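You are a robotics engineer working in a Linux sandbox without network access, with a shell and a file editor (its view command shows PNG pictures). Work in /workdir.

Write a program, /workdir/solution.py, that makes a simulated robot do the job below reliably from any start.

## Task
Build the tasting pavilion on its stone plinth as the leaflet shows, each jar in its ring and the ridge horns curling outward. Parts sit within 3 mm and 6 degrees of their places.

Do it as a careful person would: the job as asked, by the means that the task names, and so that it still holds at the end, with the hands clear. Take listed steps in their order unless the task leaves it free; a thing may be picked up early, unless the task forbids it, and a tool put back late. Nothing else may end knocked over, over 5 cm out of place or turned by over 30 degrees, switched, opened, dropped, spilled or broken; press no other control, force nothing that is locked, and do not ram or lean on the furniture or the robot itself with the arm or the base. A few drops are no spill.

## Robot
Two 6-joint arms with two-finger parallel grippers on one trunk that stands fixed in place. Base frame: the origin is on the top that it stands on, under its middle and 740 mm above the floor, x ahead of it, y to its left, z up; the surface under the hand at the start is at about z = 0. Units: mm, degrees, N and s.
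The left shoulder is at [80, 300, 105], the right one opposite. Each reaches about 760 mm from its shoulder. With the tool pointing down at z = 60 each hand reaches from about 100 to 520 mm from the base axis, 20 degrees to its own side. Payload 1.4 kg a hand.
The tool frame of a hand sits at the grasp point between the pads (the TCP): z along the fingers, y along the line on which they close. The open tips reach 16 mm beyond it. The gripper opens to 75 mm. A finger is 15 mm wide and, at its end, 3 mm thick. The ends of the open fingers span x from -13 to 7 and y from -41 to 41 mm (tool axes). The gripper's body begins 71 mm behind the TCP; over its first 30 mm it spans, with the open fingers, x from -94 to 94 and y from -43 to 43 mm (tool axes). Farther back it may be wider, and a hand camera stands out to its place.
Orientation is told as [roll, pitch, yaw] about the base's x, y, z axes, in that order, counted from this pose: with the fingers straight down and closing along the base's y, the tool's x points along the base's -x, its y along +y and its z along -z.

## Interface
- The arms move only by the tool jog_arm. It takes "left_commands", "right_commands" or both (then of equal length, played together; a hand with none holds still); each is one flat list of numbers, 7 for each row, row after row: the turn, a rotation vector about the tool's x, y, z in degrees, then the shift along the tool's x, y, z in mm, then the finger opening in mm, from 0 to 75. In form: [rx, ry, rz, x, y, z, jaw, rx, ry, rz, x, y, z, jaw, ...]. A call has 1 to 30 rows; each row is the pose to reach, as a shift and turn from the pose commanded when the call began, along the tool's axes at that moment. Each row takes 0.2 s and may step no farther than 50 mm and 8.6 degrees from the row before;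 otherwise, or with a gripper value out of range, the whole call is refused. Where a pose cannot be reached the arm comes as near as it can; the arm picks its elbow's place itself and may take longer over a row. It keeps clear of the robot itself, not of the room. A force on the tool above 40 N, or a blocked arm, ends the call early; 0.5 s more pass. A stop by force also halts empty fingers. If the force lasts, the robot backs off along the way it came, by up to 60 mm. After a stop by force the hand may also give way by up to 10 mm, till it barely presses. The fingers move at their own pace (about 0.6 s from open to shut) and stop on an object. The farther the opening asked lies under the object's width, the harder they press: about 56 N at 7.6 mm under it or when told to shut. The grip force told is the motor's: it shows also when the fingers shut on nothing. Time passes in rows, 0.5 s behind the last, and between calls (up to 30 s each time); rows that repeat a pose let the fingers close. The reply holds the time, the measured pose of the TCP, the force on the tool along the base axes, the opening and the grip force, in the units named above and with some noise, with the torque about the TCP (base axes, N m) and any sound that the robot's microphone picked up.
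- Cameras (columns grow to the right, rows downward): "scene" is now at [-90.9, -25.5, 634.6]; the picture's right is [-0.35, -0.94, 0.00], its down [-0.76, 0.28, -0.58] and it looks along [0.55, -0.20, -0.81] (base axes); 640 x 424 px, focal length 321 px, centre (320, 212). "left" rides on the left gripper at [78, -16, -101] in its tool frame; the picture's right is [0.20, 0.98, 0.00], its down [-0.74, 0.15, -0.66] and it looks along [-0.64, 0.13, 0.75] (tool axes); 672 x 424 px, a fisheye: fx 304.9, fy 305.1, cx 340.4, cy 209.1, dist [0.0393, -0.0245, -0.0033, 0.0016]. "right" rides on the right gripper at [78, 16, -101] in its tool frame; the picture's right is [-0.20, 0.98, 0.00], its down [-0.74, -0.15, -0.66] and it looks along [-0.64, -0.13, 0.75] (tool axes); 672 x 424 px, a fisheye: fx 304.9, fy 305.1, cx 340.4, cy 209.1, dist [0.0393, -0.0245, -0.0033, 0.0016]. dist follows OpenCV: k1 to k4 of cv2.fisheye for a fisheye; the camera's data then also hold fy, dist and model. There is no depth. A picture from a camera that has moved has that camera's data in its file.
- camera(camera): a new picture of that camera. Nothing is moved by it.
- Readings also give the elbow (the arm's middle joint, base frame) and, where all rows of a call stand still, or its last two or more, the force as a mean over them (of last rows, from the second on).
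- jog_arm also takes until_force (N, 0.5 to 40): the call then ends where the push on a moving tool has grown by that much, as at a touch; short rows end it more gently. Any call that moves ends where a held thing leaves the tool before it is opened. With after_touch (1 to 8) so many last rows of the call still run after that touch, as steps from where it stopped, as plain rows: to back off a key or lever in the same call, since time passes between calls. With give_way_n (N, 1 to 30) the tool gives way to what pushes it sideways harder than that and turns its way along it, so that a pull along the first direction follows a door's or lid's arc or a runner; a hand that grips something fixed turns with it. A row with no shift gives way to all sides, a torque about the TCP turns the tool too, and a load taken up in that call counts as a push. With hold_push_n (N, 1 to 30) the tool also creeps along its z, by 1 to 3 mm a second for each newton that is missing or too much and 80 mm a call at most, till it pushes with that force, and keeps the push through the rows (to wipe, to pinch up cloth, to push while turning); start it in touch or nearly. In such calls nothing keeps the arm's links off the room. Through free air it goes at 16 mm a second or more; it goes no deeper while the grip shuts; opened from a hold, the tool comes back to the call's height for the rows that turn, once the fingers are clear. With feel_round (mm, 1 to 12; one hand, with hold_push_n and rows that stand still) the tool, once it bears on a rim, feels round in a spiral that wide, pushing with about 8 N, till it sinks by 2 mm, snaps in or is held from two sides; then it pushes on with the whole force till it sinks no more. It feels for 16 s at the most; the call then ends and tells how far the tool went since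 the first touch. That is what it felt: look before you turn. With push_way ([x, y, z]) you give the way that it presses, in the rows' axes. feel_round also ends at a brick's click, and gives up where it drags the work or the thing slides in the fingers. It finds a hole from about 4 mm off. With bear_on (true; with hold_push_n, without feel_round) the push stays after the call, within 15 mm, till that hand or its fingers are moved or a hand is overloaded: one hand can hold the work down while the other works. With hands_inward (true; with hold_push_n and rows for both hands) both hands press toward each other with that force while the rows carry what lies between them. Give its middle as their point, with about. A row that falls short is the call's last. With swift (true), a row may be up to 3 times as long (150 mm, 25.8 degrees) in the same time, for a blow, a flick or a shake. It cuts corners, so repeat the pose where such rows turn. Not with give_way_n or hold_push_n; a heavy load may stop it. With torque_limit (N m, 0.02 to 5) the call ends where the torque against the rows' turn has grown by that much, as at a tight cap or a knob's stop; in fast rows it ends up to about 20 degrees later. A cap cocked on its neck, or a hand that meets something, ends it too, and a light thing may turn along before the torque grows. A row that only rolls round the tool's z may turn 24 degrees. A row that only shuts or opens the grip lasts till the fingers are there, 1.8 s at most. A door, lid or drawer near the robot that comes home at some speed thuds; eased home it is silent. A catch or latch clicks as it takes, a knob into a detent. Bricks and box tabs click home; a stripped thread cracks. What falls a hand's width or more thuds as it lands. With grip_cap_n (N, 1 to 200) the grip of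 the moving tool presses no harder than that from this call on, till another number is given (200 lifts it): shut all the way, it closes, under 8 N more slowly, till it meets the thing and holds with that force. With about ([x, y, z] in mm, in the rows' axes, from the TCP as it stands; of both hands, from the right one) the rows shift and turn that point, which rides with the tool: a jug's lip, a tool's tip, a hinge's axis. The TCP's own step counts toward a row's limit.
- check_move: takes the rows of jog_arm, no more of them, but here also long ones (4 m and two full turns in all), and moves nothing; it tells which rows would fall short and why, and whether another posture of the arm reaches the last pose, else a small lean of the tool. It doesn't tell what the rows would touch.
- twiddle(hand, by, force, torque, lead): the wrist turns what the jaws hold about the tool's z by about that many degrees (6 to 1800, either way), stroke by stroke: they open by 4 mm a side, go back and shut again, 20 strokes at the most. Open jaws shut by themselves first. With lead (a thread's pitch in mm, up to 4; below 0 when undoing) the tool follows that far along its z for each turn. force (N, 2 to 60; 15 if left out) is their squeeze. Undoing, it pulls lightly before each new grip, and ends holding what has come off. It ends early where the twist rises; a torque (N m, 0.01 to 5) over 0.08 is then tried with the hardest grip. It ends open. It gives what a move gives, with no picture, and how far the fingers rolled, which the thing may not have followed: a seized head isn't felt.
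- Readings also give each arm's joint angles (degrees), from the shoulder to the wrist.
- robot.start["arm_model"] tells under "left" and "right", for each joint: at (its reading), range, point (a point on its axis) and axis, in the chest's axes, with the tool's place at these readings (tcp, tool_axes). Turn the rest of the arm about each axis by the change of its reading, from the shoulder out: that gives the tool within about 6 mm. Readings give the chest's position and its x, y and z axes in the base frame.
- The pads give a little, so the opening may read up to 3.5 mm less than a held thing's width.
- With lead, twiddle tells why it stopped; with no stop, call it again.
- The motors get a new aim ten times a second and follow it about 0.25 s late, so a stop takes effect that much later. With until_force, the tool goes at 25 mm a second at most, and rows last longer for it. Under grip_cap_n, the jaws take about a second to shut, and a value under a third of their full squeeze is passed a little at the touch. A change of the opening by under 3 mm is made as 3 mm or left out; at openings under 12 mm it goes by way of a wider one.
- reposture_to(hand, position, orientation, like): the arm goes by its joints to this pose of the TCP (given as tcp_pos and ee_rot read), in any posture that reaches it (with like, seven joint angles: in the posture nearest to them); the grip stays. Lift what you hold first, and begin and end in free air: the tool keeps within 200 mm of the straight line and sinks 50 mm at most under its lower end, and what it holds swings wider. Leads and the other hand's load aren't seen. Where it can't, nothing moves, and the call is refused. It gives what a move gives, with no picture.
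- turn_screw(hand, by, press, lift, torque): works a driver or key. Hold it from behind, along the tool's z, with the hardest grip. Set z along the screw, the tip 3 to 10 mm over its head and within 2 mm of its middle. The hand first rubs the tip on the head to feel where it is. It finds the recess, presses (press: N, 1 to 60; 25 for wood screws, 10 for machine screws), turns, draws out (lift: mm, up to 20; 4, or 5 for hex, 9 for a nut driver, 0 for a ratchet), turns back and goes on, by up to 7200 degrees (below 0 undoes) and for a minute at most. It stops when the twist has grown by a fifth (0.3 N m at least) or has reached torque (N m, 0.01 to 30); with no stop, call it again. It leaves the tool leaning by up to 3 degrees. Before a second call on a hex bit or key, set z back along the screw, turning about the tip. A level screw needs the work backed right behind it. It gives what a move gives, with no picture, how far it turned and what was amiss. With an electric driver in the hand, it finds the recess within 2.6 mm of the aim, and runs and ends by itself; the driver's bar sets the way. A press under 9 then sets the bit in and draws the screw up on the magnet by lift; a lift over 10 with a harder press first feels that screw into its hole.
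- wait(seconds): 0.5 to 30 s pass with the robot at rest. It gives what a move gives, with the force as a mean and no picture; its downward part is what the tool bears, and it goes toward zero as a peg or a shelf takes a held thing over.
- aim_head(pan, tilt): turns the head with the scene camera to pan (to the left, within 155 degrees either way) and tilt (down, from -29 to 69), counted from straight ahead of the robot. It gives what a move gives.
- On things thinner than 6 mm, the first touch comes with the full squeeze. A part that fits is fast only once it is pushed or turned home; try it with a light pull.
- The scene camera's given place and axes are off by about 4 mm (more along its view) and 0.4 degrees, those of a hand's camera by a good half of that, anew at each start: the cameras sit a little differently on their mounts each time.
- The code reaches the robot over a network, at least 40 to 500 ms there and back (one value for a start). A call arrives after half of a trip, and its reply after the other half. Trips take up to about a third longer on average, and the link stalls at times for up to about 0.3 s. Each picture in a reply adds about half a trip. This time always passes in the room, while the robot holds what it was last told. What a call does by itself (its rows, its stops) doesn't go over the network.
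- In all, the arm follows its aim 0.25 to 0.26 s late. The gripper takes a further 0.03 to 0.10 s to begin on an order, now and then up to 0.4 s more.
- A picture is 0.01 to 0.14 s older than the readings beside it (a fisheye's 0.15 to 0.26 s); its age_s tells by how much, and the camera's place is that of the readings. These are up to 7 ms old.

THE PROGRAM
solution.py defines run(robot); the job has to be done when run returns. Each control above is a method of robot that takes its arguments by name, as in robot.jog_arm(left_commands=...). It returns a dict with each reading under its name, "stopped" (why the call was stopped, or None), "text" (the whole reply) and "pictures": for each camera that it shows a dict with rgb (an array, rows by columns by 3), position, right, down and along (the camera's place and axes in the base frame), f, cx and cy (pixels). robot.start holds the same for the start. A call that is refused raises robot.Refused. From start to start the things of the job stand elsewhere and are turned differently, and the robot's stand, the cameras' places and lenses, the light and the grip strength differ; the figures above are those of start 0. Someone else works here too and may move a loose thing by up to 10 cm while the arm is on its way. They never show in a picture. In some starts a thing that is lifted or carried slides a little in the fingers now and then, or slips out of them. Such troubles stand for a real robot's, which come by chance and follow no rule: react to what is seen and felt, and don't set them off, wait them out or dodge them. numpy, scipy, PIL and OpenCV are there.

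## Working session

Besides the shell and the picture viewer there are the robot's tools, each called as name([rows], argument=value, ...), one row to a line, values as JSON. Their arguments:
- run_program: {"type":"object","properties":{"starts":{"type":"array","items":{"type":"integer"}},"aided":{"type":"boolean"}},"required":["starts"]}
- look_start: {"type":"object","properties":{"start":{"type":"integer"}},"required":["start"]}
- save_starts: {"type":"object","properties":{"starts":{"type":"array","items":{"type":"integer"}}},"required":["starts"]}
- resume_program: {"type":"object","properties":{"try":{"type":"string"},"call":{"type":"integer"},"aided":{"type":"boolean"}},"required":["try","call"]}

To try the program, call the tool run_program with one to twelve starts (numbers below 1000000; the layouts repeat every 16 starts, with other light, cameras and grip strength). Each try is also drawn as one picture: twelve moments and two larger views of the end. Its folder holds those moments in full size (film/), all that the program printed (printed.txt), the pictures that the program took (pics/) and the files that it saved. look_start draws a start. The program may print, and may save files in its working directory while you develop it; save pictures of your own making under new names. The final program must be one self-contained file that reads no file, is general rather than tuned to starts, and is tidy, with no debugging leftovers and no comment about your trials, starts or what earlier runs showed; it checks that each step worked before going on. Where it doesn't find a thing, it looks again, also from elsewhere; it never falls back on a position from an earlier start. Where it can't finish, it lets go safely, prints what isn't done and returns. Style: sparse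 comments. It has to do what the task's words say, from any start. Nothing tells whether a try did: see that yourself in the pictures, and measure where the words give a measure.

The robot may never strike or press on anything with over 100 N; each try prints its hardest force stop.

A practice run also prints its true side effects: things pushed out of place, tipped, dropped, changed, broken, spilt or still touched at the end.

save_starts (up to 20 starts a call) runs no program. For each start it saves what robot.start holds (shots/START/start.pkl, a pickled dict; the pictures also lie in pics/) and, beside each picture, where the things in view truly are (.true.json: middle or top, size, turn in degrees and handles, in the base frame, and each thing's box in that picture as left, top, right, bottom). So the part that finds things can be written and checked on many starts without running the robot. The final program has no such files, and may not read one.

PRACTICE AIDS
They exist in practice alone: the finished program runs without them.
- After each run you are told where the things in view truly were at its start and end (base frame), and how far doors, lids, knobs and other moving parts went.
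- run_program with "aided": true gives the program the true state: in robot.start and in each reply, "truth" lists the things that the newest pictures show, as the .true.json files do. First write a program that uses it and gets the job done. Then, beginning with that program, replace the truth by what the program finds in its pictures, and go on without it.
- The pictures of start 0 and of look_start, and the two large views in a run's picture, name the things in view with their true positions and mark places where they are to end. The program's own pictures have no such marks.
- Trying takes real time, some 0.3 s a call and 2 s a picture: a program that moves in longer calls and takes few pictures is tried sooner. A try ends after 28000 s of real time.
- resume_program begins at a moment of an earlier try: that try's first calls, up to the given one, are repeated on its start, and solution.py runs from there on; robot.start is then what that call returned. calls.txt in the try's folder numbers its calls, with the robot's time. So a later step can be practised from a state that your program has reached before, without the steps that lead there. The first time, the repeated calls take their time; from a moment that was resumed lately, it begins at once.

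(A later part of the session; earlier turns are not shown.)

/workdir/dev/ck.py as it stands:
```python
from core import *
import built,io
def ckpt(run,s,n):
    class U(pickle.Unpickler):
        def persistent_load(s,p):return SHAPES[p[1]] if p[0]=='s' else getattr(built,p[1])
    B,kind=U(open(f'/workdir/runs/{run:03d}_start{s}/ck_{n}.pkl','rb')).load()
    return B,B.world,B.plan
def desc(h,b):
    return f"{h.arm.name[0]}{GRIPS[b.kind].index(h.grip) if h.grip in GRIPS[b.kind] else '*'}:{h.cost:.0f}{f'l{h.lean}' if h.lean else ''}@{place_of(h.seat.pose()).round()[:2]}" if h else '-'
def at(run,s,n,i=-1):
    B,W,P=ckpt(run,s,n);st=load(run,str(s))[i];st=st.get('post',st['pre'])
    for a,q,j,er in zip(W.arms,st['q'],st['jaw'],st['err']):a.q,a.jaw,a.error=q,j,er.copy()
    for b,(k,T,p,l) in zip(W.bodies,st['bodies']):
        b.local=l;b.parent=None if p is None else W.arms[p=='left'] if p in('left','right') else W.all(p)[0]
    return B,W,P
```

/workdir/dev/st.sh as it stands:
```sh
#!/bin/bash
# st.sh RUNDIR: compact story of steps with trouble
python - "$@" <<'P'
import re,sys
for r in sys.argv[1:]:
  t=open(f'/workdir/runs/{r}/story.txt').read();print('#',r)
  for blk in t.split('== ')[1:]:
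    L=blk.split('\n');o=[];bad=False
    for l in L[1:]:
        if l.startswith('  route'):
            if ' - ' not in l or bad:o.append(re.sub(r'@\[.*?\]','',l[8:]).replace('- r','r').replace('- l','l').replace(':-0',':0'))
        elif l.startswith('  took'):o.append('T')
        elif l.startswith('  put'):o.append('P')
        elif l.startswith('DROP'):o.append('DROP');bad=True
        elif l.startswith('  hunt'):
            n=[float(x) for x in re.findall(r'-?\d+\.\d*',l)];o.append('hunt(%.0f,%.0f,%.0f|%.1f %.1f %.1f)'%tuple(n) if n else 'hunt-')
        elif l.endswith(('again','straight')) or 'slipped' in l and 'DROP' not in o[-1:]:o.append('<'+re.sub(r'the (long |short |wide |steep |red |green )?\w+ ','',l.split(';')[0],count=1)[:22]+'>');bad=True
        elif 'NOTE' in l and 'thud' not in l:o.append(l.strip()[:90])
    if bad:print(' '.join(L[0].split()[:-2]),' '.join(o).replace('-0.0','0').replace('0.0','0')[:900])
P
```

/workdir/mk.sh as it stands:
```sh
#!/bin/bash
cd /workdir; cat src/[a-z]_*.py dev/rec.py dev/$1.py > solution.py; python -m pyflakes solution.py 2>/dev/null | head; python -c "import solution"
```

```bash
cd /workdir && cat mont.py; ls runs/029_start103/pics/*.png | sed 's/.*\///;s/.png//' | tr '\n' ' ' | cut -c600-2400; ./mk.sh full
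```

```text
import sys,cv2,numpy as np
def mont(files,out,cols=2,scale=1.0):
    ims=[cv2.imread(f) if isinstance(f,str) else f for f in files]
    ims=[cv2.resize(i,None,fx=scale,fy=scale,interpolation=cv2.INTER_CUBIC if scale>1 else cv2.INTER_AREA) for i in ims]
    h=max(i.shape[0] for i in ims);w=max(i.shape[1] for i in ims)
    rows=(len(ims)+cols-1)//cols
    M=np.zeros((rows*h,cols*w,3),np.uint8)
    for k,i in enumerate(ims):
        M[k//cols*h:k//cols*h+i.shape[0],k%cols*w:k%cols*w+i.shape[1]]=i
    cv2.imwrite(out,M)
if __name__=='__main__':
    mont(sys.argv[4:],sys.argv[1],int(sys.argv[2]),float(sys.argv[3]))
217_scene 218_scene 220_right 222_right 224_right 228_right 230_right 233_right 235_scene 236_right 239_left 253_right 256_right 257_scene 258_scene 260_right 262_right 264_right 270_right 274_right 276_right 278_scene 279_right 283_left 293_right 296_right 297_scene 298_scene 300_right 302_right 304_right 308_right 310_right 312_right 314_scene 315_right 318_left 319_scene 326_right 329_right 330_scene 331_scene 333_right 335_right 337_right 342_right 345_right 347_right 349_scene 350_right 354_left 371_right 373_right 375_scene 376_right 380_left 394_right 397_right 398_scene 400_right 402_right 403_right 405_scene 407_right 409_scene 410_scene 413_right 415_right 417_right 422_right 425_right 427_right 429_scene 430_right 433_left 450_right 452_right 454_scene 455_right 458_left 471_right 474_right 476_scene 477_right 480_left 497_right 499_right 504_right 505_scene 506_right 508_right 510_right 512_scene 513_right 515_right 517_right 521_right 524_right 526_right 528_scene 529_right 533_left 544_right 547_right 550_scene 551_right 554_left 568_right 570_right 572_scene 573_right 576_left 591_right 593_right 601_right 602_scene 603_right 605_right 607_right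 611_right 614_right 616_right 618_scene 619_right 622_left 637_right 639_right 641_scene 642_right 646_left 659_right 662_right 663_scene 664_scene 665_scene 666_scene 667_right 671_scene 673_right 675_right 677_scene 678_scene 679_scene 680_scene 681_right 682_scene 684_right 686_right 688_scene 689_scene 690_scene 691_scene 692_right 693_scene 695_right 697_right 699_right 701_scene 702_scene 703_scene 704_scene 705_right 706_scene 708_right 710_scene 711_scene 712_scene 713_scene 717_left 719_left 721_left 723_left 727_scene 729_right 732_scene 733_scene 735_right 737_right 739_scene 740_scene 741_scene 742_scen
```

run_program(starts=[103])

```text
start 103: the program ran to its end; ended at 1601 s after 711 calls; force stops 0; side effects: none; picture: runs/030_start103/film.png
truly, at the start (base frame, mm): teak post middle [307.0, 142.0, 79.0], turned -89.0 degrees; teak post middle [308.0, 82.0, 79.0], turned -89.0 degrees; teak post middle [309.0, 22.0, 79.0], turned -89.0 degrees; teak post middle [310.0, -38.0, 79.0], turned -89.0 degrees; jam tasting jar middle [550.0, -585.0, 32.0], turned 60.0 degrees; choco tasting jar middle [393.0, -639.0, 32.0], turned 21.0 degrees; long beam middle [364.0, -5.0, 6.0], turned -86.0 degrees; long beam middle [423.0, -21.0, 6.0], turned -89.0 degrees; short beam middle [473.0, -45.0, 6.0], turned -101.0 degrees; short beam middle [524.0, 9.0, 6.0], turned 89.0 degrees; wide roof middle [234.0, -629.0, 31.0], turned 0.0 degrees; steep roof middle [546.0, -342.0, 37.0], turned 36.0 degrees; ridge horn middle [260.0, 0.0, 27.0], turned -89.0 degrees; ridge horn middle [261.0, -55.0, 27.0], turned -89.0 degrees; tasting sign middle [254.0, 110.0, 35.0], turned -89.0 degrees; stone plinth middle [307.0, -300.0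, 21.0], turned -90.0 degrees
truly, at the end (base frame, mm): teak post middle [272.0, -230.0, 89.0], turned 180.0 degrees; teak post middle [272.0, -370.0, 89.0], turned 180.0 degrees; jam tasting jar middle [320.0, -273.0, 52.0], turned 77.0 degrees; choco tasting jar middle [320.0, -326.0, 52.0], turned 20.0 degrees; long beam middle [271.0, -300.0, 141.0], turned 90.0 degrees; short beam middle [320.0, -370.0, 153.0], turned -180.0 degrees; short beam middle [320.0, -230.0, 153.0], turned 0.0 degrees; wide roof middle [320.0, -300.0, 168.0], turned 90.0 degrees; steep roof middle [320.0, -300.0, 224.0], turned 91.0 degrees; ridge horn middle [321.0, -330.0, 266.0], turned -87.0 degrees; ridge horn middle [320.0, -271.0, 266.0], turned 92.0 degrees; tasting sign middle [225.0, -300.0, 45.0], turned -90.0 degrees
DONE 711 1600.1 1852 ['The pavilion is built.']
```

```bash
cd /workdir && P=runs/029_start103/pics && python mont.py v/a.png 3 .75 $P/337_right.png $P/342_right.png $P/350_right.png $P/354_left.png $P/376_right.png $P/380_left.png; cd dev; ./st.sh 030_start103; cat core.py
```

```text
# 030_start103
long beam n270 r27:0 r27:5l6 T <did not go in> r*:7l6 P
long beam n326 r35:1 r35:7l6 T NOTE 362 jog_arm None ['right hand out of reach, approached as far as the arm can: row 5 ( <did not go in> r*:8l6 P
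import glob,pickle,json,time,sys
src=''.join(open(f).read() for f in sorted(glob.glob('/workdir/src/[a-z]_*.py')))
open('/workdir/dev/built.py','w').write(src)
from built import *
from mont import mont
np.set_printoptions(precision=2,suppress=True,linewidth=190)
def campose(p):
    T=shift(*p['position']);T[:3,:3]=Rotation.from_matrix(np.array([p['right'],p['down'],p['along']]).T).as_matrix();return T
def readpose(r,h):
    T=shift(*r[h+'_tcp_pos']);T[:3,:3]=Rotation.from_euler('xyz',r[h+'_ee_rot'],degrees=True).as_matrix();return T@DOWN
NAMES={'teak post':'post','jam tasting jar':'red jar','choco tasting jar':'green jar','ridge horn':'horn','tasting sign':'sign','stone plinth':'plinth','parts holder':'rack'}
def truth(s):
    d={}
    for f in glob.glob(f'/workdir/shots/{s}/pics/*.true.json'):
        for t in json.load(open(f))['things']:d[(NAMES.get(t['name'],t['name']),tuple(t['centre']))]=t
    o=[(k,shift(*c[:2],t['foot_top_z'][0])@turn(Z,t['yaw']+90)@shift(y=6*(k=='horn'))) for (k,c),t in sorted(d.items())]
    P=[T for k,T in o if k=='post'];T=P[0].copy();T[:3,3]=np.mean([place_of(p) for p in P],0)
    return o+[('rack',T@shift(-25,0,-10))]
def overlay(view,items,scale=2,box=None,balls=False):
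    im=cv2.resize(np.ascontiguousarray(view.rgb[...,::-1]).astype(np.uint8),None,fx=scale,fy=scale,interpolation=cv2.INTER_CUBIC)
    for k,(sh,T) in enumerate(items):
        i=view.visible(sh,T,view.blockers+items[:k]+items[k+1:])[0]
        for p in view.project(carry(T,sh.edge[i])):
            x,y=np.round((p+.5)*scale-.5).astype(int);im[y:y+2,x:x+2]=[(0,255,0),(255,0,255),(255,255,0),(0,255,255)][k%4]
    if balls:
        for c,r in zip(*view.balls):
            u=view.project(c[None])[0];d=norm(c-place_of(view.pose))
            if view.shows(u):cv2.circle(im,tuple(int(v) for v in u*scale),int(r/d*view.focal[0]*scale),(0,0,255),1)
    if view.fisheye:im=im[::-1,::-1]
    if box:im=im[box[1]*scale:box[3]*scale,box[0]*scale:box[2]*scale]
    return np.ascontiguousarray(im)
class R_:pass
def restore(e,which='pre',W=None):
    if W is None:
        r=R_();r.start=pickle.load(open('/workdir/shots/0/start.pkl','rb'));W=World(r)
    s=e.get(which,e['pre'])
    for a,q,j,er in zip(W.arms,s['q'],s['jaw'],s['err']):a.q,a.jaw,a.error=q,j,er.copy()
    W.head.given,W.head.error=s['head']
    for b,(k,T,p,l) in zip(W.bodies,s['bodies']):b.parent,b.local=None,T
    src={'scene':W.head,'right':W.arms[0],'left':W.arms[1]}[e['cam']]
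    return W,View(e['pic'],src,W.arms)
def show(L,idx,out='../v/a.png',which='post',scale=1.4,cols=2,box=None):
    o=[]
    for i in idx:
        W,v=restore(L[i],which);im=overlay(v,W.shapes(),scale if not box else int(scale),box);cv2.putText(im,str(i),(5,20),0,.7,(0,255,255),2);o.append(im)
    mont(o,out,cols)
def load(run,s='*'):
    L=pickle.load(open(glob.glob(f'/workdir/runs/{run:03d}_start{s}/log.pkl')[0],'rb'))
    for e in L:
        if 'jpg' in e['pic']:e['pic']['rgb']=cv2.imdecode(e['pic']['jpg'],1)
    return L
```

View /workdir/v/a.png

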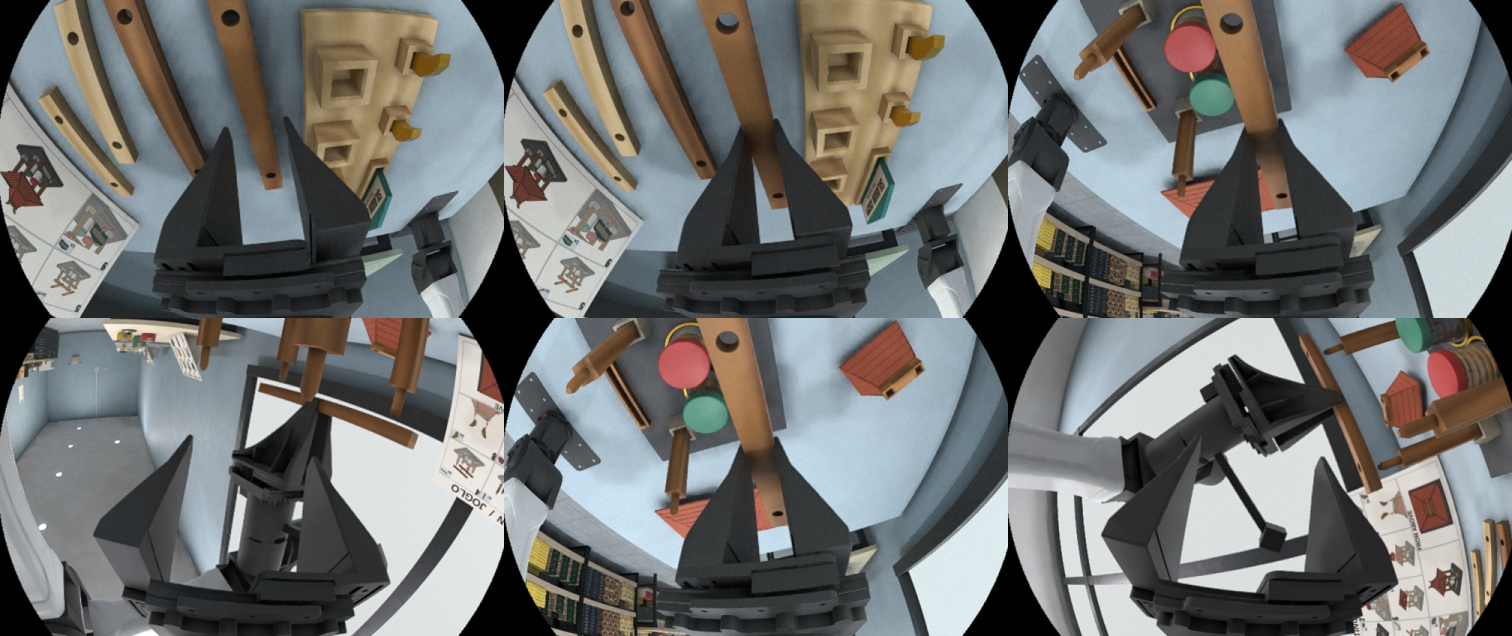

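```bash
cd /workdir && awk '/== long beam n270/,/== short beam/' runs/030_start103/story.txt | cut -c1-330; cat dev/j2.py
```

```text
== long beam n270 t610 real676
    look 96 n271 scene 
  route r27:0@[361.  -3.] r27:5l6@[ 367. -297.]
    look 97 n273 right long(149,0.77,0.92,1.3)
    look 98 n275 right long(179,0.70,0.96,0.6)
    look 99 n277 right long(186,0.70,0.98,0.9)
      off h0.0: side 0.70 up -0.99
      off h0.0: side 1.51 up 18.04
    look 100 n281 right long(114,0.72,0.97,2.0)
  took long beam 16.9 in hand [ 0.76 -0.   -0.85  0.3  -0.08  0.06]
  route - r*:5l6@[ 367. -297.]
    look 101 n284 right plin(482,0.74,0.91,1.3) long(113,0.75,0.94,1.4)
    look 102 n286 right plin(368,0.75,0.97,1.1) long(113,0.74,0.93,0.2)
    look 103 n288 scene plin(276,0.78,0.90,0.6) long(58,0.77,0.81,2.1)
    look 104 n289 right plin(385,0.74,0.91,1.2) long(114,0.74,0.94,0.1)
    look 105 n293 left plin(25,0.69,1.00,1.7) long(172,0.74,0.93,1.3)
      off h28.5: side 5.23 up 33.09
      off h28.5: side 1.64 up 28.57
      off h28.5: side 1.26 up 27.91
      off h28.5: side 0.45 up 29.33
      off h21.2: side 1.67 up 24.98
      off h21.2: side 2.10 up 24.76
      off h21.2: side 1.39 up 24.42
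      off h0.0: side 1.40 up 24.42
      off h0.0: side 2.68 up 27.84
      off h0.0: side 2.46 up 44.76
the long beam did not go in; trying again
  route - r*:7l6@[ 372. -294.]
    look 106 n304 right plin(349,0.73,0.86,1.3) long(116,0.72,0.94,1.1)
    look 107 n306 right plin(376,0.75,0.96,1.4) long(114,0.71,0.92,0.3)
    look 108 n308 scene plin(278,0.78,0.91,1.2) long(58,0.77,0.79,2.8)
    look 109 n309 right plin(389,0.75,0.91,0.2) long(114,0.74,0.93,0.1)
    look 110 n312 left plin!(0,0.00,0.00,0.0) long(197,0.65,0.95,2.7) post!(53,0.27,0.41,2.0) post!(100,0.72,0.98,7.1) post!(71,0.25,0.88,3.7)
      off h28.5: side 1.00 up 30.65
      off h28.5: side 1.10 up 29.34
      off h28.5: side 0.89 up 27.65
      off h28.5: side 0.22 up 28.91
      off h21.2: side 0.61 up 23.33
      off h13.8: side 0.36 up 12.82
      off h6.5: side 1.03 up 6.50
      off h-0.8: side 1.17 up 0.32
      off h0.0: side 1.17 up 0.32
      off h0.0: side 1.17 up 0.32
    look 111 n322 right plin(390,0.74,0.93,0.4) long(114,0.75,0.97,1.4)
      off h0.0: side 1.04 up 0.61
      off h0.0: side 1.04 up 0.61
  release [1.04 0.61] [-3.0, 0.2, -1.0]
    look 112 n325 right plin(496,0.72,0.94,0.7) long(144,0.69,0.95,1.9)
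  put long beam [-0.61 -0.16  0.05 -0.5  -0.77 -0.17]
    look 113 n326 scene 
== long beam n326 t742 real832
    look 114 n327 scene 
  route r35:1@[420. -18.] r35:7l6@[ 270. -297.]
    look 115 n331 right long(183,0.78,0.93,1.8)
    look 116 n333 right long(159,0.72,0.97,1.3)
    look 117 n335 right long(165,0.72,0.96,1.8)
      off h0.0: side 0.89 up -0.20
      off h0.0: side 1.75 up 18.51
    look 118 n339 right long(113,0.72,0.95,3.1)
  took long beam 16.9 in hand [ 0.55  0.12 -0.83  0.5   1.2   0.24]
  route - r*:5l6@[ 270. -297.]
    look 119 n342 right plin(284,0.75,0.91,1.2) long(113,0.73,0.94,0.5)
    look 120 n344 right plin(322,0.77,0.86,0.6) long(113,0.73,0.89,0.4)
    look 121 n346 scene plin(269,0.77,0.91,0.1) long(52,0.75,0.85,2.5)
    look 122 n347 right plin(333,0.76,0.83,1.8) long(113,0.72,0.90,0.3)
    look 123 n351 left plin(58,0.73,1.00,3.6) long(166,0.70,0.88,1.6)
      off h28.5: side 5.72 up 29.24
      off h28.5: side 2.26 up 26.26
      off h28.5: side 0.39 up 28.67
      off h21.2: side 1.20 up 22.38
      off h13.8: side 3.50 up 21.57
      off h13.8: side 4.23 up 21.45
      off h13.8: side 3.39 up 21.31
      off h0.0: side 3.40 up 21.31
      off h0.0: side 4.50 up 23.13
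   NOTE 362 jog_arm None ['right hand out of reach, approached as far as the arm can: row 5 (row 5: joint 4 at its end (1 is at the shoulder); short by 3.0 mm and 0.0 degrees)', "right joints allow a turn about the tool's z of: [10.0, -180.0]"]
      off h0.0: side 4.20 up 35.73
the long beam did not go in; trying again
  route - r*:8l6@[ 275. -296.]
    look 124 n363 right plin(339,0.71,0.82,2.0) long(114,0.71,0.90,2.5)
    look 125 n365 right plin(317,0.76,0.81,1.8) long(117,0.71,0.90,0.6)
    look 126 n367 scene plin(268,0.77,0.91,0.3) long(49,0.71,0.86,2.6)
    look 127 n368 right plin(327,0.76,0.86,1.1) long(114,0.73,0.89,0.3)
    look 128 n372 left plin!(0,0.00,0.00,0.0) long(172,0.76,0.76,2.4)
      off h28.5: side 3.91 up 28.91
      off h28.5: side 1.76 up 29.37
      off h28.5: side 0.99 up 27.18
      off h28.5: side 1.41 up 29.40
      off h28.5: side 1.18 up 27.86
      off h28.5: side 0.54 up 27.83
      off h21.2: side 1.15 up 21.00
      off h13.8: side 0.49 up 14.36
      off h6.5: side 0.98 up 7.67
      off h-0.8: side 0.89 up -0.09
      off h0.0: side 0.89 up -0.09
      off h0.0: side 0.89 up -0.09
    look 129 n386 right plin(406,0.75,0.77,0.4) long(113,0.71,0.90,0.8)
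      off h0.0: side 0.35 up 0.04
      off h0.0: side 0.35 up 0.04
  release [0.35 0.04] [0.4, -0.4, 2.0]
    look 130 n389 right plin(544,0.73,0.84,0.4) long(172,0.73,0.90,0.5)
  put long beam [ 0.18  0.26 -0.01 -0.06 -0.16 -0.08]
    look 131 n390 scene 
== short beam n390 t896 real1011
from ck import *
import glob,re
run,s,kind=int(sys.argv[1]),sys.argv[2],sys.argv[3]
L=load(run,str(s));t=open(f'/workdir/runs/{run:03d}_start{s}/story.txt').read()
blk=[b for b in t.split('== ')[1:] if b.startswith(kind) and 'again' in b][0];print('#',s)
blk=blk[:blk.rindex('again')+5]
for l in blk[blk[:blk.index('again')].rindex('  took'):].split('\n'):
    if l.startswith('      off'):print(l[10:].replace('side ','').replace('up ',''),end='; ')
    elif l.startswith('    look'):
        j=int(l.split()[1]);f=lambda w:[inv(L[j][w]['bodies'][0][1])@b[1] for b in L[j][w]['bodies'] if b[0]==kind and b[2] in('left','right')]
        if not f('post') or L[j]['cam']=='scene':continue
        print(j,L[j]['cam'][0],re.findall(kind[:4]+r'\S*',l)[0],amount(inv(f('pre')[0])@f('post')[0]).round(1))
    elif 'again' in l or 'took' in l:print(l[:90])
```

```bash
cd /workdir && sed -n 1,260p src/f_plan.py
```

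```text
# ---------------------------------------------------------------- planning

MARGIN = 16.
HOVER, RUN_UP = 4., 9.
CRUISE = 88.
LEG = 3.
PARKS = {'right': np.array([-110., 5, 50, 75, 90, 0]), 'left': np.array([95., -15, 70, 75, 90, 0])}


def between(a, b, step):
    count = max(1, int(np.ceil(abs(b - a).max() / step)))
    return a + (b - a) * np.arange(1, count + 1)[:, None] / count


class Hold:
    """One way for an arm to have a part at a seat. `exit` is the shift that takes the open hand clear."""

    def __init__(self, arm, grip, fold, seat, lean, cost):
        self.arm, self.grip, self.fold = arm, grip, fold
        self.seat, self.lean, self.cost = seat, lean, cost
        self.exit = None

    def tool(self, heights=0.):
        return self.seat.way(self.lean, heights) @ self.fold @ self.grip.pose

    def last(self):
        return self.seat.last(self.lean, self.fold @ self.grip.pose, self.grip.opening)

    def clear(self, share=1.):
        return self.last() @ shift(*self.exit * share)


class Planner:
    def __init__(self, world):
        self.world, self.failures, self.wary = world, Counter(), 0.

    def clearance(self, arm, q, opening, without=(), load=None, within=MARGIN + 8, fingers=True, alone=False):
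        """Least distance from everything at each row of joint angles; load is (shape, pose in the tool).

        With `alone`, the other arm counts as parked. `wary` is a further berth that is given to the robot itself.
        """
        world, q, other = self.world, np.atleast_2d(q), self.world.other(arm)
        if not len(q):
            return np.zeros(0)
        column, upper, *groups = arm.spheres(q, opening)
        if not fingers:
            groups[-1] = groups[-1][0][:, -len(arm.hand):], groups[-1][1][-len(arm.hand):]
        if load:
            groups.append((carry(arm.pose(q) @ load[1], load[0].cloud), np.zeros(len(load[0].cloud))))
        centres = np.concatenate([c for c, _ in groups + [upper]], 1)
        radii = np.concatenate([r for _, r in groups + [upper]])
        out = np.minimum(centres[..., 2], world.wall() - centres[..., 0]) - radii
        gaps = world.gap(centres.reshape(-1, 3), np.tile(radii + within, len(q)), (*without, arm.held))
        out = np.minimum(out, gaps.reshape(out.shape) - radii).min(1)
        few = np.flatnonzero((radii > 14) | (np.arange(len(radii)) % 5 == 0))
        centres, radii = centres[:, few], radii[few]
        others = [(MAST[:, :3], MAST[:, 3])] + other.spheres(PARKS[other.name] if alone else None)
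        points, sizes = (np.concatenate(part) for part in zip(*others))
        guards = np.repeat((6, 6, 6, 28, 20, 14, 10), [len(r) for _, r in others])
        some = (sizes > 14) | (np.arange(len(sizes)) % 12 == 0)
        apart = cdist(centres.reshape(-1, 3), points[some]) - (sizes + guards)[some]
        out = np.minimum(out, (apart.min(1).reshape(len(q), -1) - radii).min(1) - self.wary)
        hand = slice(np.searchsorted(few, len(groups[0][1])), np.searchsorted(few, sum(len(r) for _, r in groups)))
        for (points, sizes), guard in (column, 20), (upper, 0):
            apart = norm(centres[:, hand, None] - points[:, None], axis=3) - sizes - radii[hand, None]
            out = np.minimum(out, apart.min((1, 2)) - guard - self.wary)
        return np.minimum(out, within)

    def path(self, arm, goal, opening, margin=MARGIN):
        """Joint angles that lead to the goal; the margin shrinks near ends that lie close to something."""
        body = arm.held
        load = body and (body.shape, body.local)
        ends, limits = np.array([arm.q, goal]), (arm.limits + (4, -4)).T
        tips, tight = place_of(arm.pose(ends)), self.clearance(arm, ends, opening, load=load)
        upright = np.cos(np.radians(TIPPING.get(body.kind, 180))) if body else -1
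        if body:
            upright = min(upright, (arm.pose(ends) @ body.local)[:, 2, 2].min() - .05)

        def lowest(T):
            return np.minimum(T[:, 2, 3], carry(T @ body.local, body.shape.corners)[..., 2].min(1) if body else np.inf)

        floors, slope = lowest(arm.pose(ends)) - 14, .15
        least = min(arm.angles(arm.chain(ends)[5])[1].min(), 3) - .5

        def free(q):
            for part in (q[::4], q) if len(q) > 8 else (q,):
                T = arm.pose(part)
                away = cdist(place_of(T), tips)
                need = np.minimum((np.minimum(tight - .5, tight * .7) + slope * away).min(1), margin)
                tipped = body and (T @ body.local)[:, 2, 2].min() < upright
                if tipped or arm.angles(arm.chain(part)[5])[1].min() < least:
                    return False
                ramps = floors + .6 * cdist(T[:, :2, 3], tips[:, :2])
                if (lowest(T) < np.minimum(ramps.min(1), CRUISE)).any():
                    return False
                if (self.clearance(arm, part, opening, load=load, within=margin + 1) < need).any():
                    return False
            return True

        def joined(a, b):
            return free(between(a, b, 1.3))

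        if joined(*ends):
            return list(ends)
        trees = [[[end]] + [[end, q] for q in self.escapes(arm, end) if joined(end, q)] for end in ends]
        for a, b in itertools.product(*trees):
            if joined(a[-1], b[-1]):
                return self.shorten(a + b[::-1], joined)
        for attempt in range(900):
            slope = .15 / (1 + attempt // 150)
            if attempt % 2:
                q = ends[0] + (ends[1] - ends[0]) * RANDOM.random()
                q = q + RANDOM.normal((0, -10, -6, 0, 0, 0), min(8 + attempt / 9, 22))
                q = q.clip((-999, -45, 35, -99, 35, -999), (999, 99, 999, 99, 145, 999)).clip(*limits)
            else:
                tree = min(trees, key=len)
                branch = tree[-1 if attempt % 8 else RANDOM.integers(len(tree))]
                steps = RANDOM.normal(0, (2, 3, 3, 5, 5, 6), (24, 6)) * RANDOM.uniform(.3, 1.5)
                q = (branch[-1] + steps).clip(*limits)
                roomy = self.clearance(arm, q, opening, load=load, within=margin + 15)
                q = q[np.argmax(roomy + arm.pose(q)[:, 2, 3] / 20 + norm(q - branch[0], axis=1) / 10)]
            if not free(q[None]):
                continue
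            links = []
            for tree in trees:
                for branch in sorted(tree, key=lambda b: norm(b[-1] - q))[:2]:
                    if joined(branch[-1], q):
                        tree.append(branch + [q])
                        links.append(tree[-1])
                        break
            if len(links) == 2:
                return self.shorten(links[0] + links[1][-2::-1], joined)
        raise NoPath('no free path')

    @staticmethod
    def escapes(arm, q):
        """Postures that draw the hand up and back from where it is."""
        T = arm.pose(q)
        wrist = place_of(T @ shift(-44, 0, -166)) - (60, 300 * arm.side, 0)
        across, at = unit(np.array([wrist[1], -wrist[0], 0])), shift(*place_of(T))
        poses = [at @ motion([0, 0, up, *tilt * across]) @ inv(at) @ T @ shift(z=-back)
                 for back, up, tilt in ((0, 40, 0), (0, 110, 15), (45, 15, 0), (30, 70, 20))]
        return arm.solve(np.array(poses))[0].clip(*(arm.limits + (4, -4)).T)

    @staticmethod
    def shorten(path, joined):
        out, i = [path[0]], 0
        while i < len(path) - 1:
            i = next(j for j in range(len(path) - 1, i, -1) if j == i + 1 or joined(path[i], path[j]))
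            out.append(path[i])
        for i, share in itertools.product(range(1, len(out) - 1), (.4, .2)):
            q = out[i] + share * ((out[i - 1] + out[i + 1]) / 2 - out[i])
            if joined(out[i - 1], q) and joined(q, out[i + 1]):
                out[i] = q
        return out

    def holds(self, body, seats, hands):
        """For each seat and each (arm, grip) in `hands`, the holds that the joints can reach, cheapest first."""
        count = FOLDS.get(body.kind, 2)
        folds = turn(Z, np.arange(count) * 360 / count)
        ways = [(k, lean) for k, seat in enumerate(seats) for lean in seat.leans]
        poses = np.array([seats[k].way(lean, [0, seats[k].depth + HOVER + RUN_UP]) for k, lean in ways])
        tipples, out = np.array([isinstance(seats[k], Tipple) for k, _ in ways]), {}
        for j, (arm, grip) in enumerate(hands):
            q, room = arm.angles(poses[:, None] @ folds[:, None] @ grip.pose, arm.error[arm.JOINTS])
            room, seated = room.min(-1), poses[:, :1] @ folds @ grip.pose
            room[tipples[:, None] & (abs(seated[..., 2, 1]) < .6)] = -1
            room[carry(seated, arm.hull)[..., 2].min(-1) < (-5 if grip is body.grip else 0)] = -1
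            awkward = abs(q[..., 0, 4] - 90) / 60 + (q[..., 0, 5] / 90) ** 2
            for i, f in zip(*np.nonzero(room > (.3 if grip is body.grip else 1.5))):
                k, lean = ways[i]
                cost = grip.cost + seats[k].cost + 12 / max(room[i, f], 1) + (lean - seats[k].leans[0]) / 3
                cost += awkward[i, f] + 2 * self.failures[arm, grip]
                out.setdefault((k, j), []).append(Hold(arm, grip, folds[f], seats[k], lean, cost))
        return {key: sorted(holds, key=lambda hold: hold.cost) for key, holds in out.items()}

    def check(self, body, hold):
        """Adds to the cost where the hand has little room at the seat or on its way out."""
        saved = body.parent, body.local
        body.parent, body.local = None, hold.seat.pose()
        hold.exit = np.zeros(3)
        hold.cost += self.tightness(body, hold)
        body.parent, body.local = saved

    def tightness(self, body, hold):
        arm, opening, last = hold.arm, hold.grip.opening, hold.last()
        q, room = arm.solve(np.array([last, *hold.tool(np.linspace(0, hold.seat.depth + HOVER + RUN_UP, 4))]))
        least = -.5 if hold.grip is body.grip else 1
        tips = self.clearance(arm, q, opening, [body], within=2., alone=True).min()
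        if room.min() < least or tips < (-4 if hold.grip is body.grip else least):
            return np.inf
        slack = self.clearance(arm, q, opening, [body], within=15., fingers=False, alone=True).min()
        if slack < least:
            return np.inf
        up, back, lengths, best = last[2, :3], -np.eye(3)[2], np.arange(0, 55, 6), 0
        for way in unit(np.array([back, up + back, up, up * up[2] + back, (-1, 0, -1), (-1, 0, -.3)])):
            q, room = arm.solve(last @ shift(*np.outer(way, lengths)))
            gaps = self.clearance(arm, q, opening, within=MARGIN, alone=True)
            brush = min(gaps[0], 4) - np.minimum.accumulate(np.minimum(gaps, 4))
            usable = np.cumprod((room > least) & (gaps > min(tips, least)) | (lengths == 0)) * (lengths > 15)
            usable = usable * (np.minimum(gaps, 8) + lengths / 20 - brush)
            if usable.max() > best + .3:
                best, hold.exit = usable.max(), way * lengths[usable.argmax()]
            if best > 10:
                break
        return 20 / max(slack, .5) + 8 / (best - 4.4) + 3 * (2 - tips) - 2.5 if best > 5 else np.inf

    def easy_hold(self, body, limit=12.):
        """A way to take the part from where it is, if there is a good one."""
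        holds = self.holds(body, [body.seat()], [(arm, grip) for arm in self.world.arms for grip in GRIPS[body.kind]])
        for hold in sorted(itertools.chain(*holds.values()), key=lambda hold: hold.cost):
            self.check(body, hold)
            if hold.cost < limit:
                return hold

    def improvised(self, body, count=1500):
        """Further (arm, grip) pairs for a part that lies awkwardly, drawn at random from its pairs of faces."""
        out, folds = [], FOLDS.get(body.kind, 2)
        faces = FACES['jar' if 'jar' in body.kind else body.kind]
        for arm, gap, (frame, width, xs, zs) in itertools.product(self.world.arms, (7, 3.5), faces):
            x, z = RANDOM.uniform(-.5, .5, (2, count))
            pads = shift(np.mean(xs) + x * np.ptp(xs), 0, np.mean(zs) + z * np.ptp(zs))
            poses = (turn(Z, RANDOM.integers(folds, size=count) * 360 / folds) @ frame @ pads
                     @ turn(Y, RANDOM.uniform(0, 360, count)) @ turn(Z, RANDOM.choice((0, 180), count)) @ inv(PADS))
            askew = RANDOM.uniform(-1, 1, (count, 6)) * (0, 0, 0, 1, 0, 1) * RANDOM.random((count, 1))
            skews = PADS @ motion(askew * (32 if body.kind == 'horn' else 12)) @ inv(PADS)
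            q, room = arm.solve(body.pose() @ poses @ skews)
            tips = np.array(list(itertools.product((-1, 1), (-5.5, 0, 5.5), (7, 13.5))))[:, (1, 0, 2)]
            bite = body.shape.distance(carry(poses, tips * (1, width / 2 - 1.5, 1)).reshape(-1, 3), 1.) < 0
            some = np.flatnonzero((room > 3) & bite.reshape(count, 2, -1).any(2).all(1))
            opening = min(width + 2 * gap, 75.)
            costs = 5 - gap / 2 + 5 * np.hypot(x, z) + 4 * norm(askew, axis=1)
            for i in some[self.clearance(arm, q[some], opening, within=2., alone=True) > 1.2][:10]:
                out.append((arm, Grip(poses[i], width, opening, costs[i], skews[i])))
        return out

    def route(self, body, goals):
        """The cheapest holds (take, give, take, give, ...) that lead to a goal, straight or by way of stops.

        Of a part that is in a hand already, the first take is None.
        """
        hands = [(arm, grip) for arm in self.world.arms for grip in GRIPS[body.kind]]
        if isinstance(body.parent, Arm):
            hands.append((body.parent, body.grip))
        best = None
        for effort in range(3):
            if effort == 2 and not body.grip:
                hands += self.improvised(body)
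            seats = [body.seat()] + goals + (self.stops(body) if effort else [])
            holds = {(k, j): options for (k, j), options in self.holds(body, seats, hands).items()
                     if k or not isinstance(body.parent, Arm)}
            ends = np.array([0 if seat in goals else np.inf for seat in seats])
            best = self.cheapest(body, holds, ends, [seats.index(seat.rest) for seat in seats], len(hands), best)
            if best and best[0] < 20 + 40 * effort:
                break
        if best is None:
            raise Trouble(f'no way to move the {body.kind}')
        return best[1]

    def cheapest(self, body, holds, ends, after, hands, best):
```

```bash
cd /workdir && sed -n 1,160p src/b_parts.py
```

```text
# ---------------------------------------------------------------- the kit

SLAB = 20.
HALL = 12.5
SOCKETS = [(HALL + i * 48, j * 70) for i in (1, -1) for j in (-1, 1)]
POST_SEATS = [shift(25, y, 10) for y in (-90, -30, 30, 90)]
HORN_SEATS = [shift(-25, y, 10) for y in (-100, -45)]
SIGN_SEAT = shift(-28, 60, 10)
RACKED = {'post': (POST_SEATS, 20), 'horn': (HORN_SEATS, 11), 'sign': ([SIGN_SEAT], 8)}
SHOULDER = 115.
EAVE, POCKET, RIDGE = 21.6, 49.1, 63.2


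def cup(colour, outer, mouth, z, x=0., y=0., taper=0., solid=True):
    (a, b), (c, d), (foot, top) = outer, mouth, z
    rings = [(a + taper, b + taper, foot), (a, b, top), (c, d, top)] + [(c - 2.5, d - 2.5, h) for h in (top - 3, foot)]
    return Loft(colour, [rect(*ring, x, y) for ring in rings], False, (3, 4), solid)


def beam(colour, length, reach):
    holes = [Loft('hole', [circle(8.85, z, 0, y, 16) for z in (.09, 11.91)], False, solid=False)
             for y in (-reach, reach)]
    return [Loft(colour, [rect(17.95, length, .1), rect(17.95, length, 11.9)])] + holes


def jar(colour):
    return [Loft(colour, [circle(44.2, 51.8), circle(44.2, 62.9)]),
            Loft('glass', [circle(43.4, 0), circle(43.4, 51.8)], plain=(0, 1))]


SHAPES = {name: Shape(lofts) for name, lofts in {
    'plinth': [Loft('stone', [rect(194.6, 249.5, 3), rect(194.6, 249.5, 19.25)]),
               cup('teak', (15.05, 100), (7.8, 93.2), (SLAB, 30.2), -82.4)]
    + [cup('sand', (26.2, 26.2), (19.35, 19.35), (SLAB, 42.2), x, y, 5.65) for x, y in SOCKETS]
    + [Loft('gold', [circle(d, z, HALL, y) for d, z in ((53.6, SLAB), (53.6, 27.1), (47.3, 27.1), (47.3, SLAB))], False)
       for y in (-27, 27)],
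    'rack': [Loft('pine', [rect(89.4, 249.3, .5), rect(89.4, 249.3, 8.9)]),
             cup('pine', (18, 102.1), (7.8, 93.2), (10, 17.8), *SIGN_SEAT[:2, 3])]
    + [cup('pine', (30.1, 30.1), (19.9, 19.9), (10, 30), *T[:2, 3]) for T in POST_SEATS]
    + [cup('pine', (20.1, 20.1), (11.65, 11.65), (10, 21), *T[:2, 3]) for T in HORN_SEATS],
    'leaflet': [Loft('paper', [[(-96.5, y, 0), (42, y, 265), (96.5, y, 0)] for y in (-210, 210)])],
    'red jar': jar('red'),
    'green jar': jar('green'),
    'post': [Loft('teak', [rect(16.1, 16.1, 0), rect(16.1, 16.1, SHOULDER)]),
             Loft('teak', [circle(d, z, n=12) for d, z in ((7.9, SHOULDER), (7.9, 134.5), (3.4, 138.6))], plain=(1,))],
    'long beam': beam('teak', 189.8, 70),
    'short beam': beam('pine', 145.7, 48),
    'wide roof': [Loft('tile', [rect(176, 223.8, EAVE), rect(176, 223.8, 24.8), rect(50.1, 92, 46.5)]),
                  Loft('teak', [rect(69, 113, 0), rect(75, 119, 6), rect(75, 119, EAVE)], plain=(2,)),
                  cup('teak', (50.1, 92), (29.8, 63.6), (46.5, 61.2), solid=False)]
    + [Loft(None, [rect(a, b, z, s * x, s * y) for z in (46, 61)])
       for a, b, x, y in ((10, 92, 20, 0), (50, 14, 0, 39)) for s in (-1, 1)],
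    'steep roof': [Loft('tile', [rect(61.6, 103.8, 12.1), rect(61.6, 103.8, 15.2), rect(16, 66.5, 61.6)]),
                   Loft('teak', [rect(21, 55, 0), rect(25, 59, 3), rect(25, 59, 12.1)], plain=(2,)),
                   Loft('teak', [rect(16, 64, 61.6), rect(16, 64, 74.2)])]
    + [Loft('hole', [rect(11.6, 11.6, z, 0, y) for z in (74.21, 64)], False, (1,), False) for y in (-24, 24)],
    'horn': [Loft('gold', plate([(-4, 0), (4, 0), (4, 11), (6.1, 11), (6.1, 20), (-.8, 27.6), (-9.8, 32.8), (-16.3, 32),
                                 (-8.6, 22), (-6.1, 11), (-4, 11)], 8))],
    'sign': [Loft('teal', plate([(-44.9, 0), (44.9, 0), (44.9, 37.8), (0, 50), (-44.9, 37.8)], 5)),
             Loft('paper', plate([(-42, 11), (42, 11), (42, 36), (-42, 36)], 5.2), solid=False)],
}.items()}


class Grip:
    """A pose of the tool on a part. From a grip that is askew, the part turns till it lies flat on the pads."""

    def __init__(self, pose, width, opening, cost=0., skew=SAME):
        self.pose, self.squared, self.width, self.opening, self.cost = pose @ skew, pose, width, opening, cost


PADS = shift(-2, 0, 8)


def pinch(pad, heading, tilt, width, gap, cost, frame=SAME):
    """A grip told by where the middle of the fingertips goes, in a frame on the part."""
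    return Grip(frame @ shift(*pad) @ pointing(heading, tilt) @ inv(PADS), width, min(width + 2 * gap, 75.), cost)


def above(floor, tilt):
    """Height of the fingertips' middle at which their lowest corner just clears a floor."""
    return floor + 2 + 8 * np.cos(np.radians(tilt)) + (9 if tilt > 0 else 11) * abs(np.sin(np.radians(tilt)))


def beam_grips(offsets):
    """Across the beam's width, or across its height for one that has fallen on its side."""
    on_side = shift(z=6) @ turn(Y, 90) @ shift(z=-9)
    return [pinch((0, y, above(0, tilt)), 90, tilt, 18, 8, abs(y) / 30 + abs(tilt - 12) / 14)
            for y in offsets for tilt in (-20, -10, 0, 10, 20, 28, 35, 44)
            ] + [pinch((0, 0, above(7, tilt)), 90, tilt, 12, 8, 5, on_side) for tilt in (0, 20)]


def horn_grip(side, tilt, depth=1., swap=1):
    """Across the horn: one pad flat on its sloping back, the other's lowest corner under its curl."""
    cos, sin = np.cos(np.radians(tilt)), np.sin(np.radians(tilt))
    pad = (side * (8 * cos - 6 * sin + depth), 10.3, 19 + 8 * sin + 6 * cos)
    return pinch(pad, 90 - 90 * side * swap, tilt * swap, 12, 6.5, 4 - swap + (1 - depth) / 2, turn(X, 35))


JAR_GRIPS = [pinch((0, 0, 50), 0, tilt, 44, 5, abs(tilt - 25) / 15) for tilt in (0, 15, 25, 35, 45, 52, 59)]
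GRIPS = {
    'red jar': JAR_GRIPS,
    'green jar': JAR_GRIPS,
    'post': [pinch((3 * np.sin(np.radians(tilt)), 0, z), 0, tilt, 16, 9, abs(tilt - 35) / 15 + abs(z - 85) / 20)
             for z in (72, 85, 100) for tilt in (10, 22, 35, 45, 55, 65)]
    + [pinch((8 - above(0, tilt - 90), 0, z), 0, tilt, 16, 9, 5) for z in (72, 95) for tilt in (56, 65, 78, 90)],
    'long beam': beam_grips((-70, -50, -25, 0, 25, 50, 70)),
    'short beam': beam_grips((-45, -22, 0, 22, 45)),
    'wide roof': [pinch((0, 39.2, above(49, tilt)), heading, tilt, 14, 8, abs(tilt - 24) / 10)
                  for heading in (0, 180) for tilt in (20, 24, 28)]
    + [pinch((0, 0, above(46, tilt)), 90, tilt, 50, 8, abs(tilt - 10) / 15) for tilt in (0, 15, 28, 38, 48)],
    'steep roof': [pinch((0, 0, above(60, tilt)), 0, tilt, 65, 5, abs(tilt - 35) / 20)
                   for tilt in (20, 35, 42, 50, 58, 66)]
    + [pinch((0, y, above(59, tilt)), 90, tilt, 16, 9, abs(tilt - 15) / 20 + abs(y) / 8)
       for y in (0, 20) for tilt in (-15, 0, 7, 15, 30, 45, 58)],
    'horn': [pinch((0, -3, above(13, tilt)), heading, tilt, 8, 6, abs(tilt - 15) / 20)
             for heading in (90, -90) for tilt in (0, 15, 30, 42)]
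    + [horn_grip(side, tilt) for side in (1, -1) for tilt in (25, 35, 42, 48, 54, 62)]
    + [horn_grip(side, tilt, 1.2 - 13 * np.cos(np.radians(tilt))) for side in (1, -1) for tilt in (55, 62, 68, 76, 90)]
    + [horn_grip(side, tilt, 1.2 - 17 * np.cos(np.radians(tilt)), -1) for side in (1, -1) for tilt in (50, 70, 90)],
    'sign': [pinch((0, y, above(26 - abs(y) / 5, tilt)), 90, tilt, 5, 7, abs(tilt - 10) / 20 + abs(y) / 25)
             for y in (-37, -28, 0, 30) for tilt in (-45, -30, -15, 0, 15, 28, 40, 46, 52)],
}
# Pairs of faces: a frame whose y runs from one to the other, the width, and the x and z that a fingertip may have.
ACROSS, UPRIGHT = turn(Z, 90), turn(Z, 90) @ turn(X, 90)
FACES = {
    'jar': [(SAME, 44, (-7, 7), (25, 58))],
    'post': [(SAME, 16, (-7, 7), (20, 105))],
    'long beam': [(ACROSS, 18, (-70, 70), (0, 12)), (shift(z=6) @ UPRIGHT, 12, (-55, 55), (-8, 8))],
    'short beam': [(ACROSS, 18, (-55, 55), (0, 12)), (shift(z=6) @ UPRIGHT, 12, (-35, 35), (-8, 8))],
    'wide roof': [(ACROSS, 50, (-15, 15), (55, 61))],
    'steep roof': [(SAME, 65, (-7, 7), (62, 74)), (ACROSS, 16, (-25, 25), (66, 74))],
    'horn': [(ACROSS, 8, (-11, 5), (15, 29)), (ACROSS, 8, (-5, 5), (1, 15)), (SAME, 8, (-11, 11), (-2, 6)),
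             (turn(X, 35) @ shift(y=10.3), 12, (-11, 11), (18, 29)),
             (turn(X, 107) @ shift(y=16.5), 35, (-11, 11), (-4, 4))],
    'sign': [(ACROSS, 5, (-40, 40), (10, 38)), (shift(z=25) @ UPRIGHT, 50, (-5, 5), (-13, 13))],
}
# How often a part fits onto itself in a full turn, and how far it may be tipped while it is carried.
FOLDS = {'red jar': 24, 'green jar': 24, 'post': 4, 'horn': 1}
TIPPING = {'red jar': 35, 'green jar': 35, 'wide roof': 30}
FLAT = turn(Y, 90)
SKID = motion([0, 2.3, -6.2, 14.5, 0, 0])
LYING = {'horn': [FLAT, turn(X, 180) @ FLAT, SAME, turn(X, 69), turn(X, -90)], 'sign': [SAME, turn(X, 90), FLAT],
         'post': [FLAT], 'red jar': [FLAT], 'green jar': [FLAT], 'long beam': [FLAT], 'short beam': [FLAT]}


def rests(kind):
    """The ways in which a thing can lie on the table, each with the range of turns that look different."""
    shape, out = SHAPES[kind], []
    if kind not in RACKED:
        periods = {'leaflet': (-45, 45), 'plinth': (0, 360), 'rack': (0, 360)}
        out.append((SAME, periods.get(kind, (0, 360 // FOLDS.get(kind, 2)))))
    for T in LYING.get(kind, ()):
        middle, floor = carry(T, shape.middle[None])[0], carry(T, shape.corners)[:, 2].min()
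        out.append((shift(-middle[0], -middle[1], -floor) @ T, (0, 180 if 'beam' in kind else 360)))
    return out


# How far a part may be off where it is put, as standard deviations of its shift and turn.
ON_TABLE = np.array([1, 1, .05, .03, .03, 1])
IN_SEAT = np.array([.6, .6, .2, .6, .6, 2.5])
```

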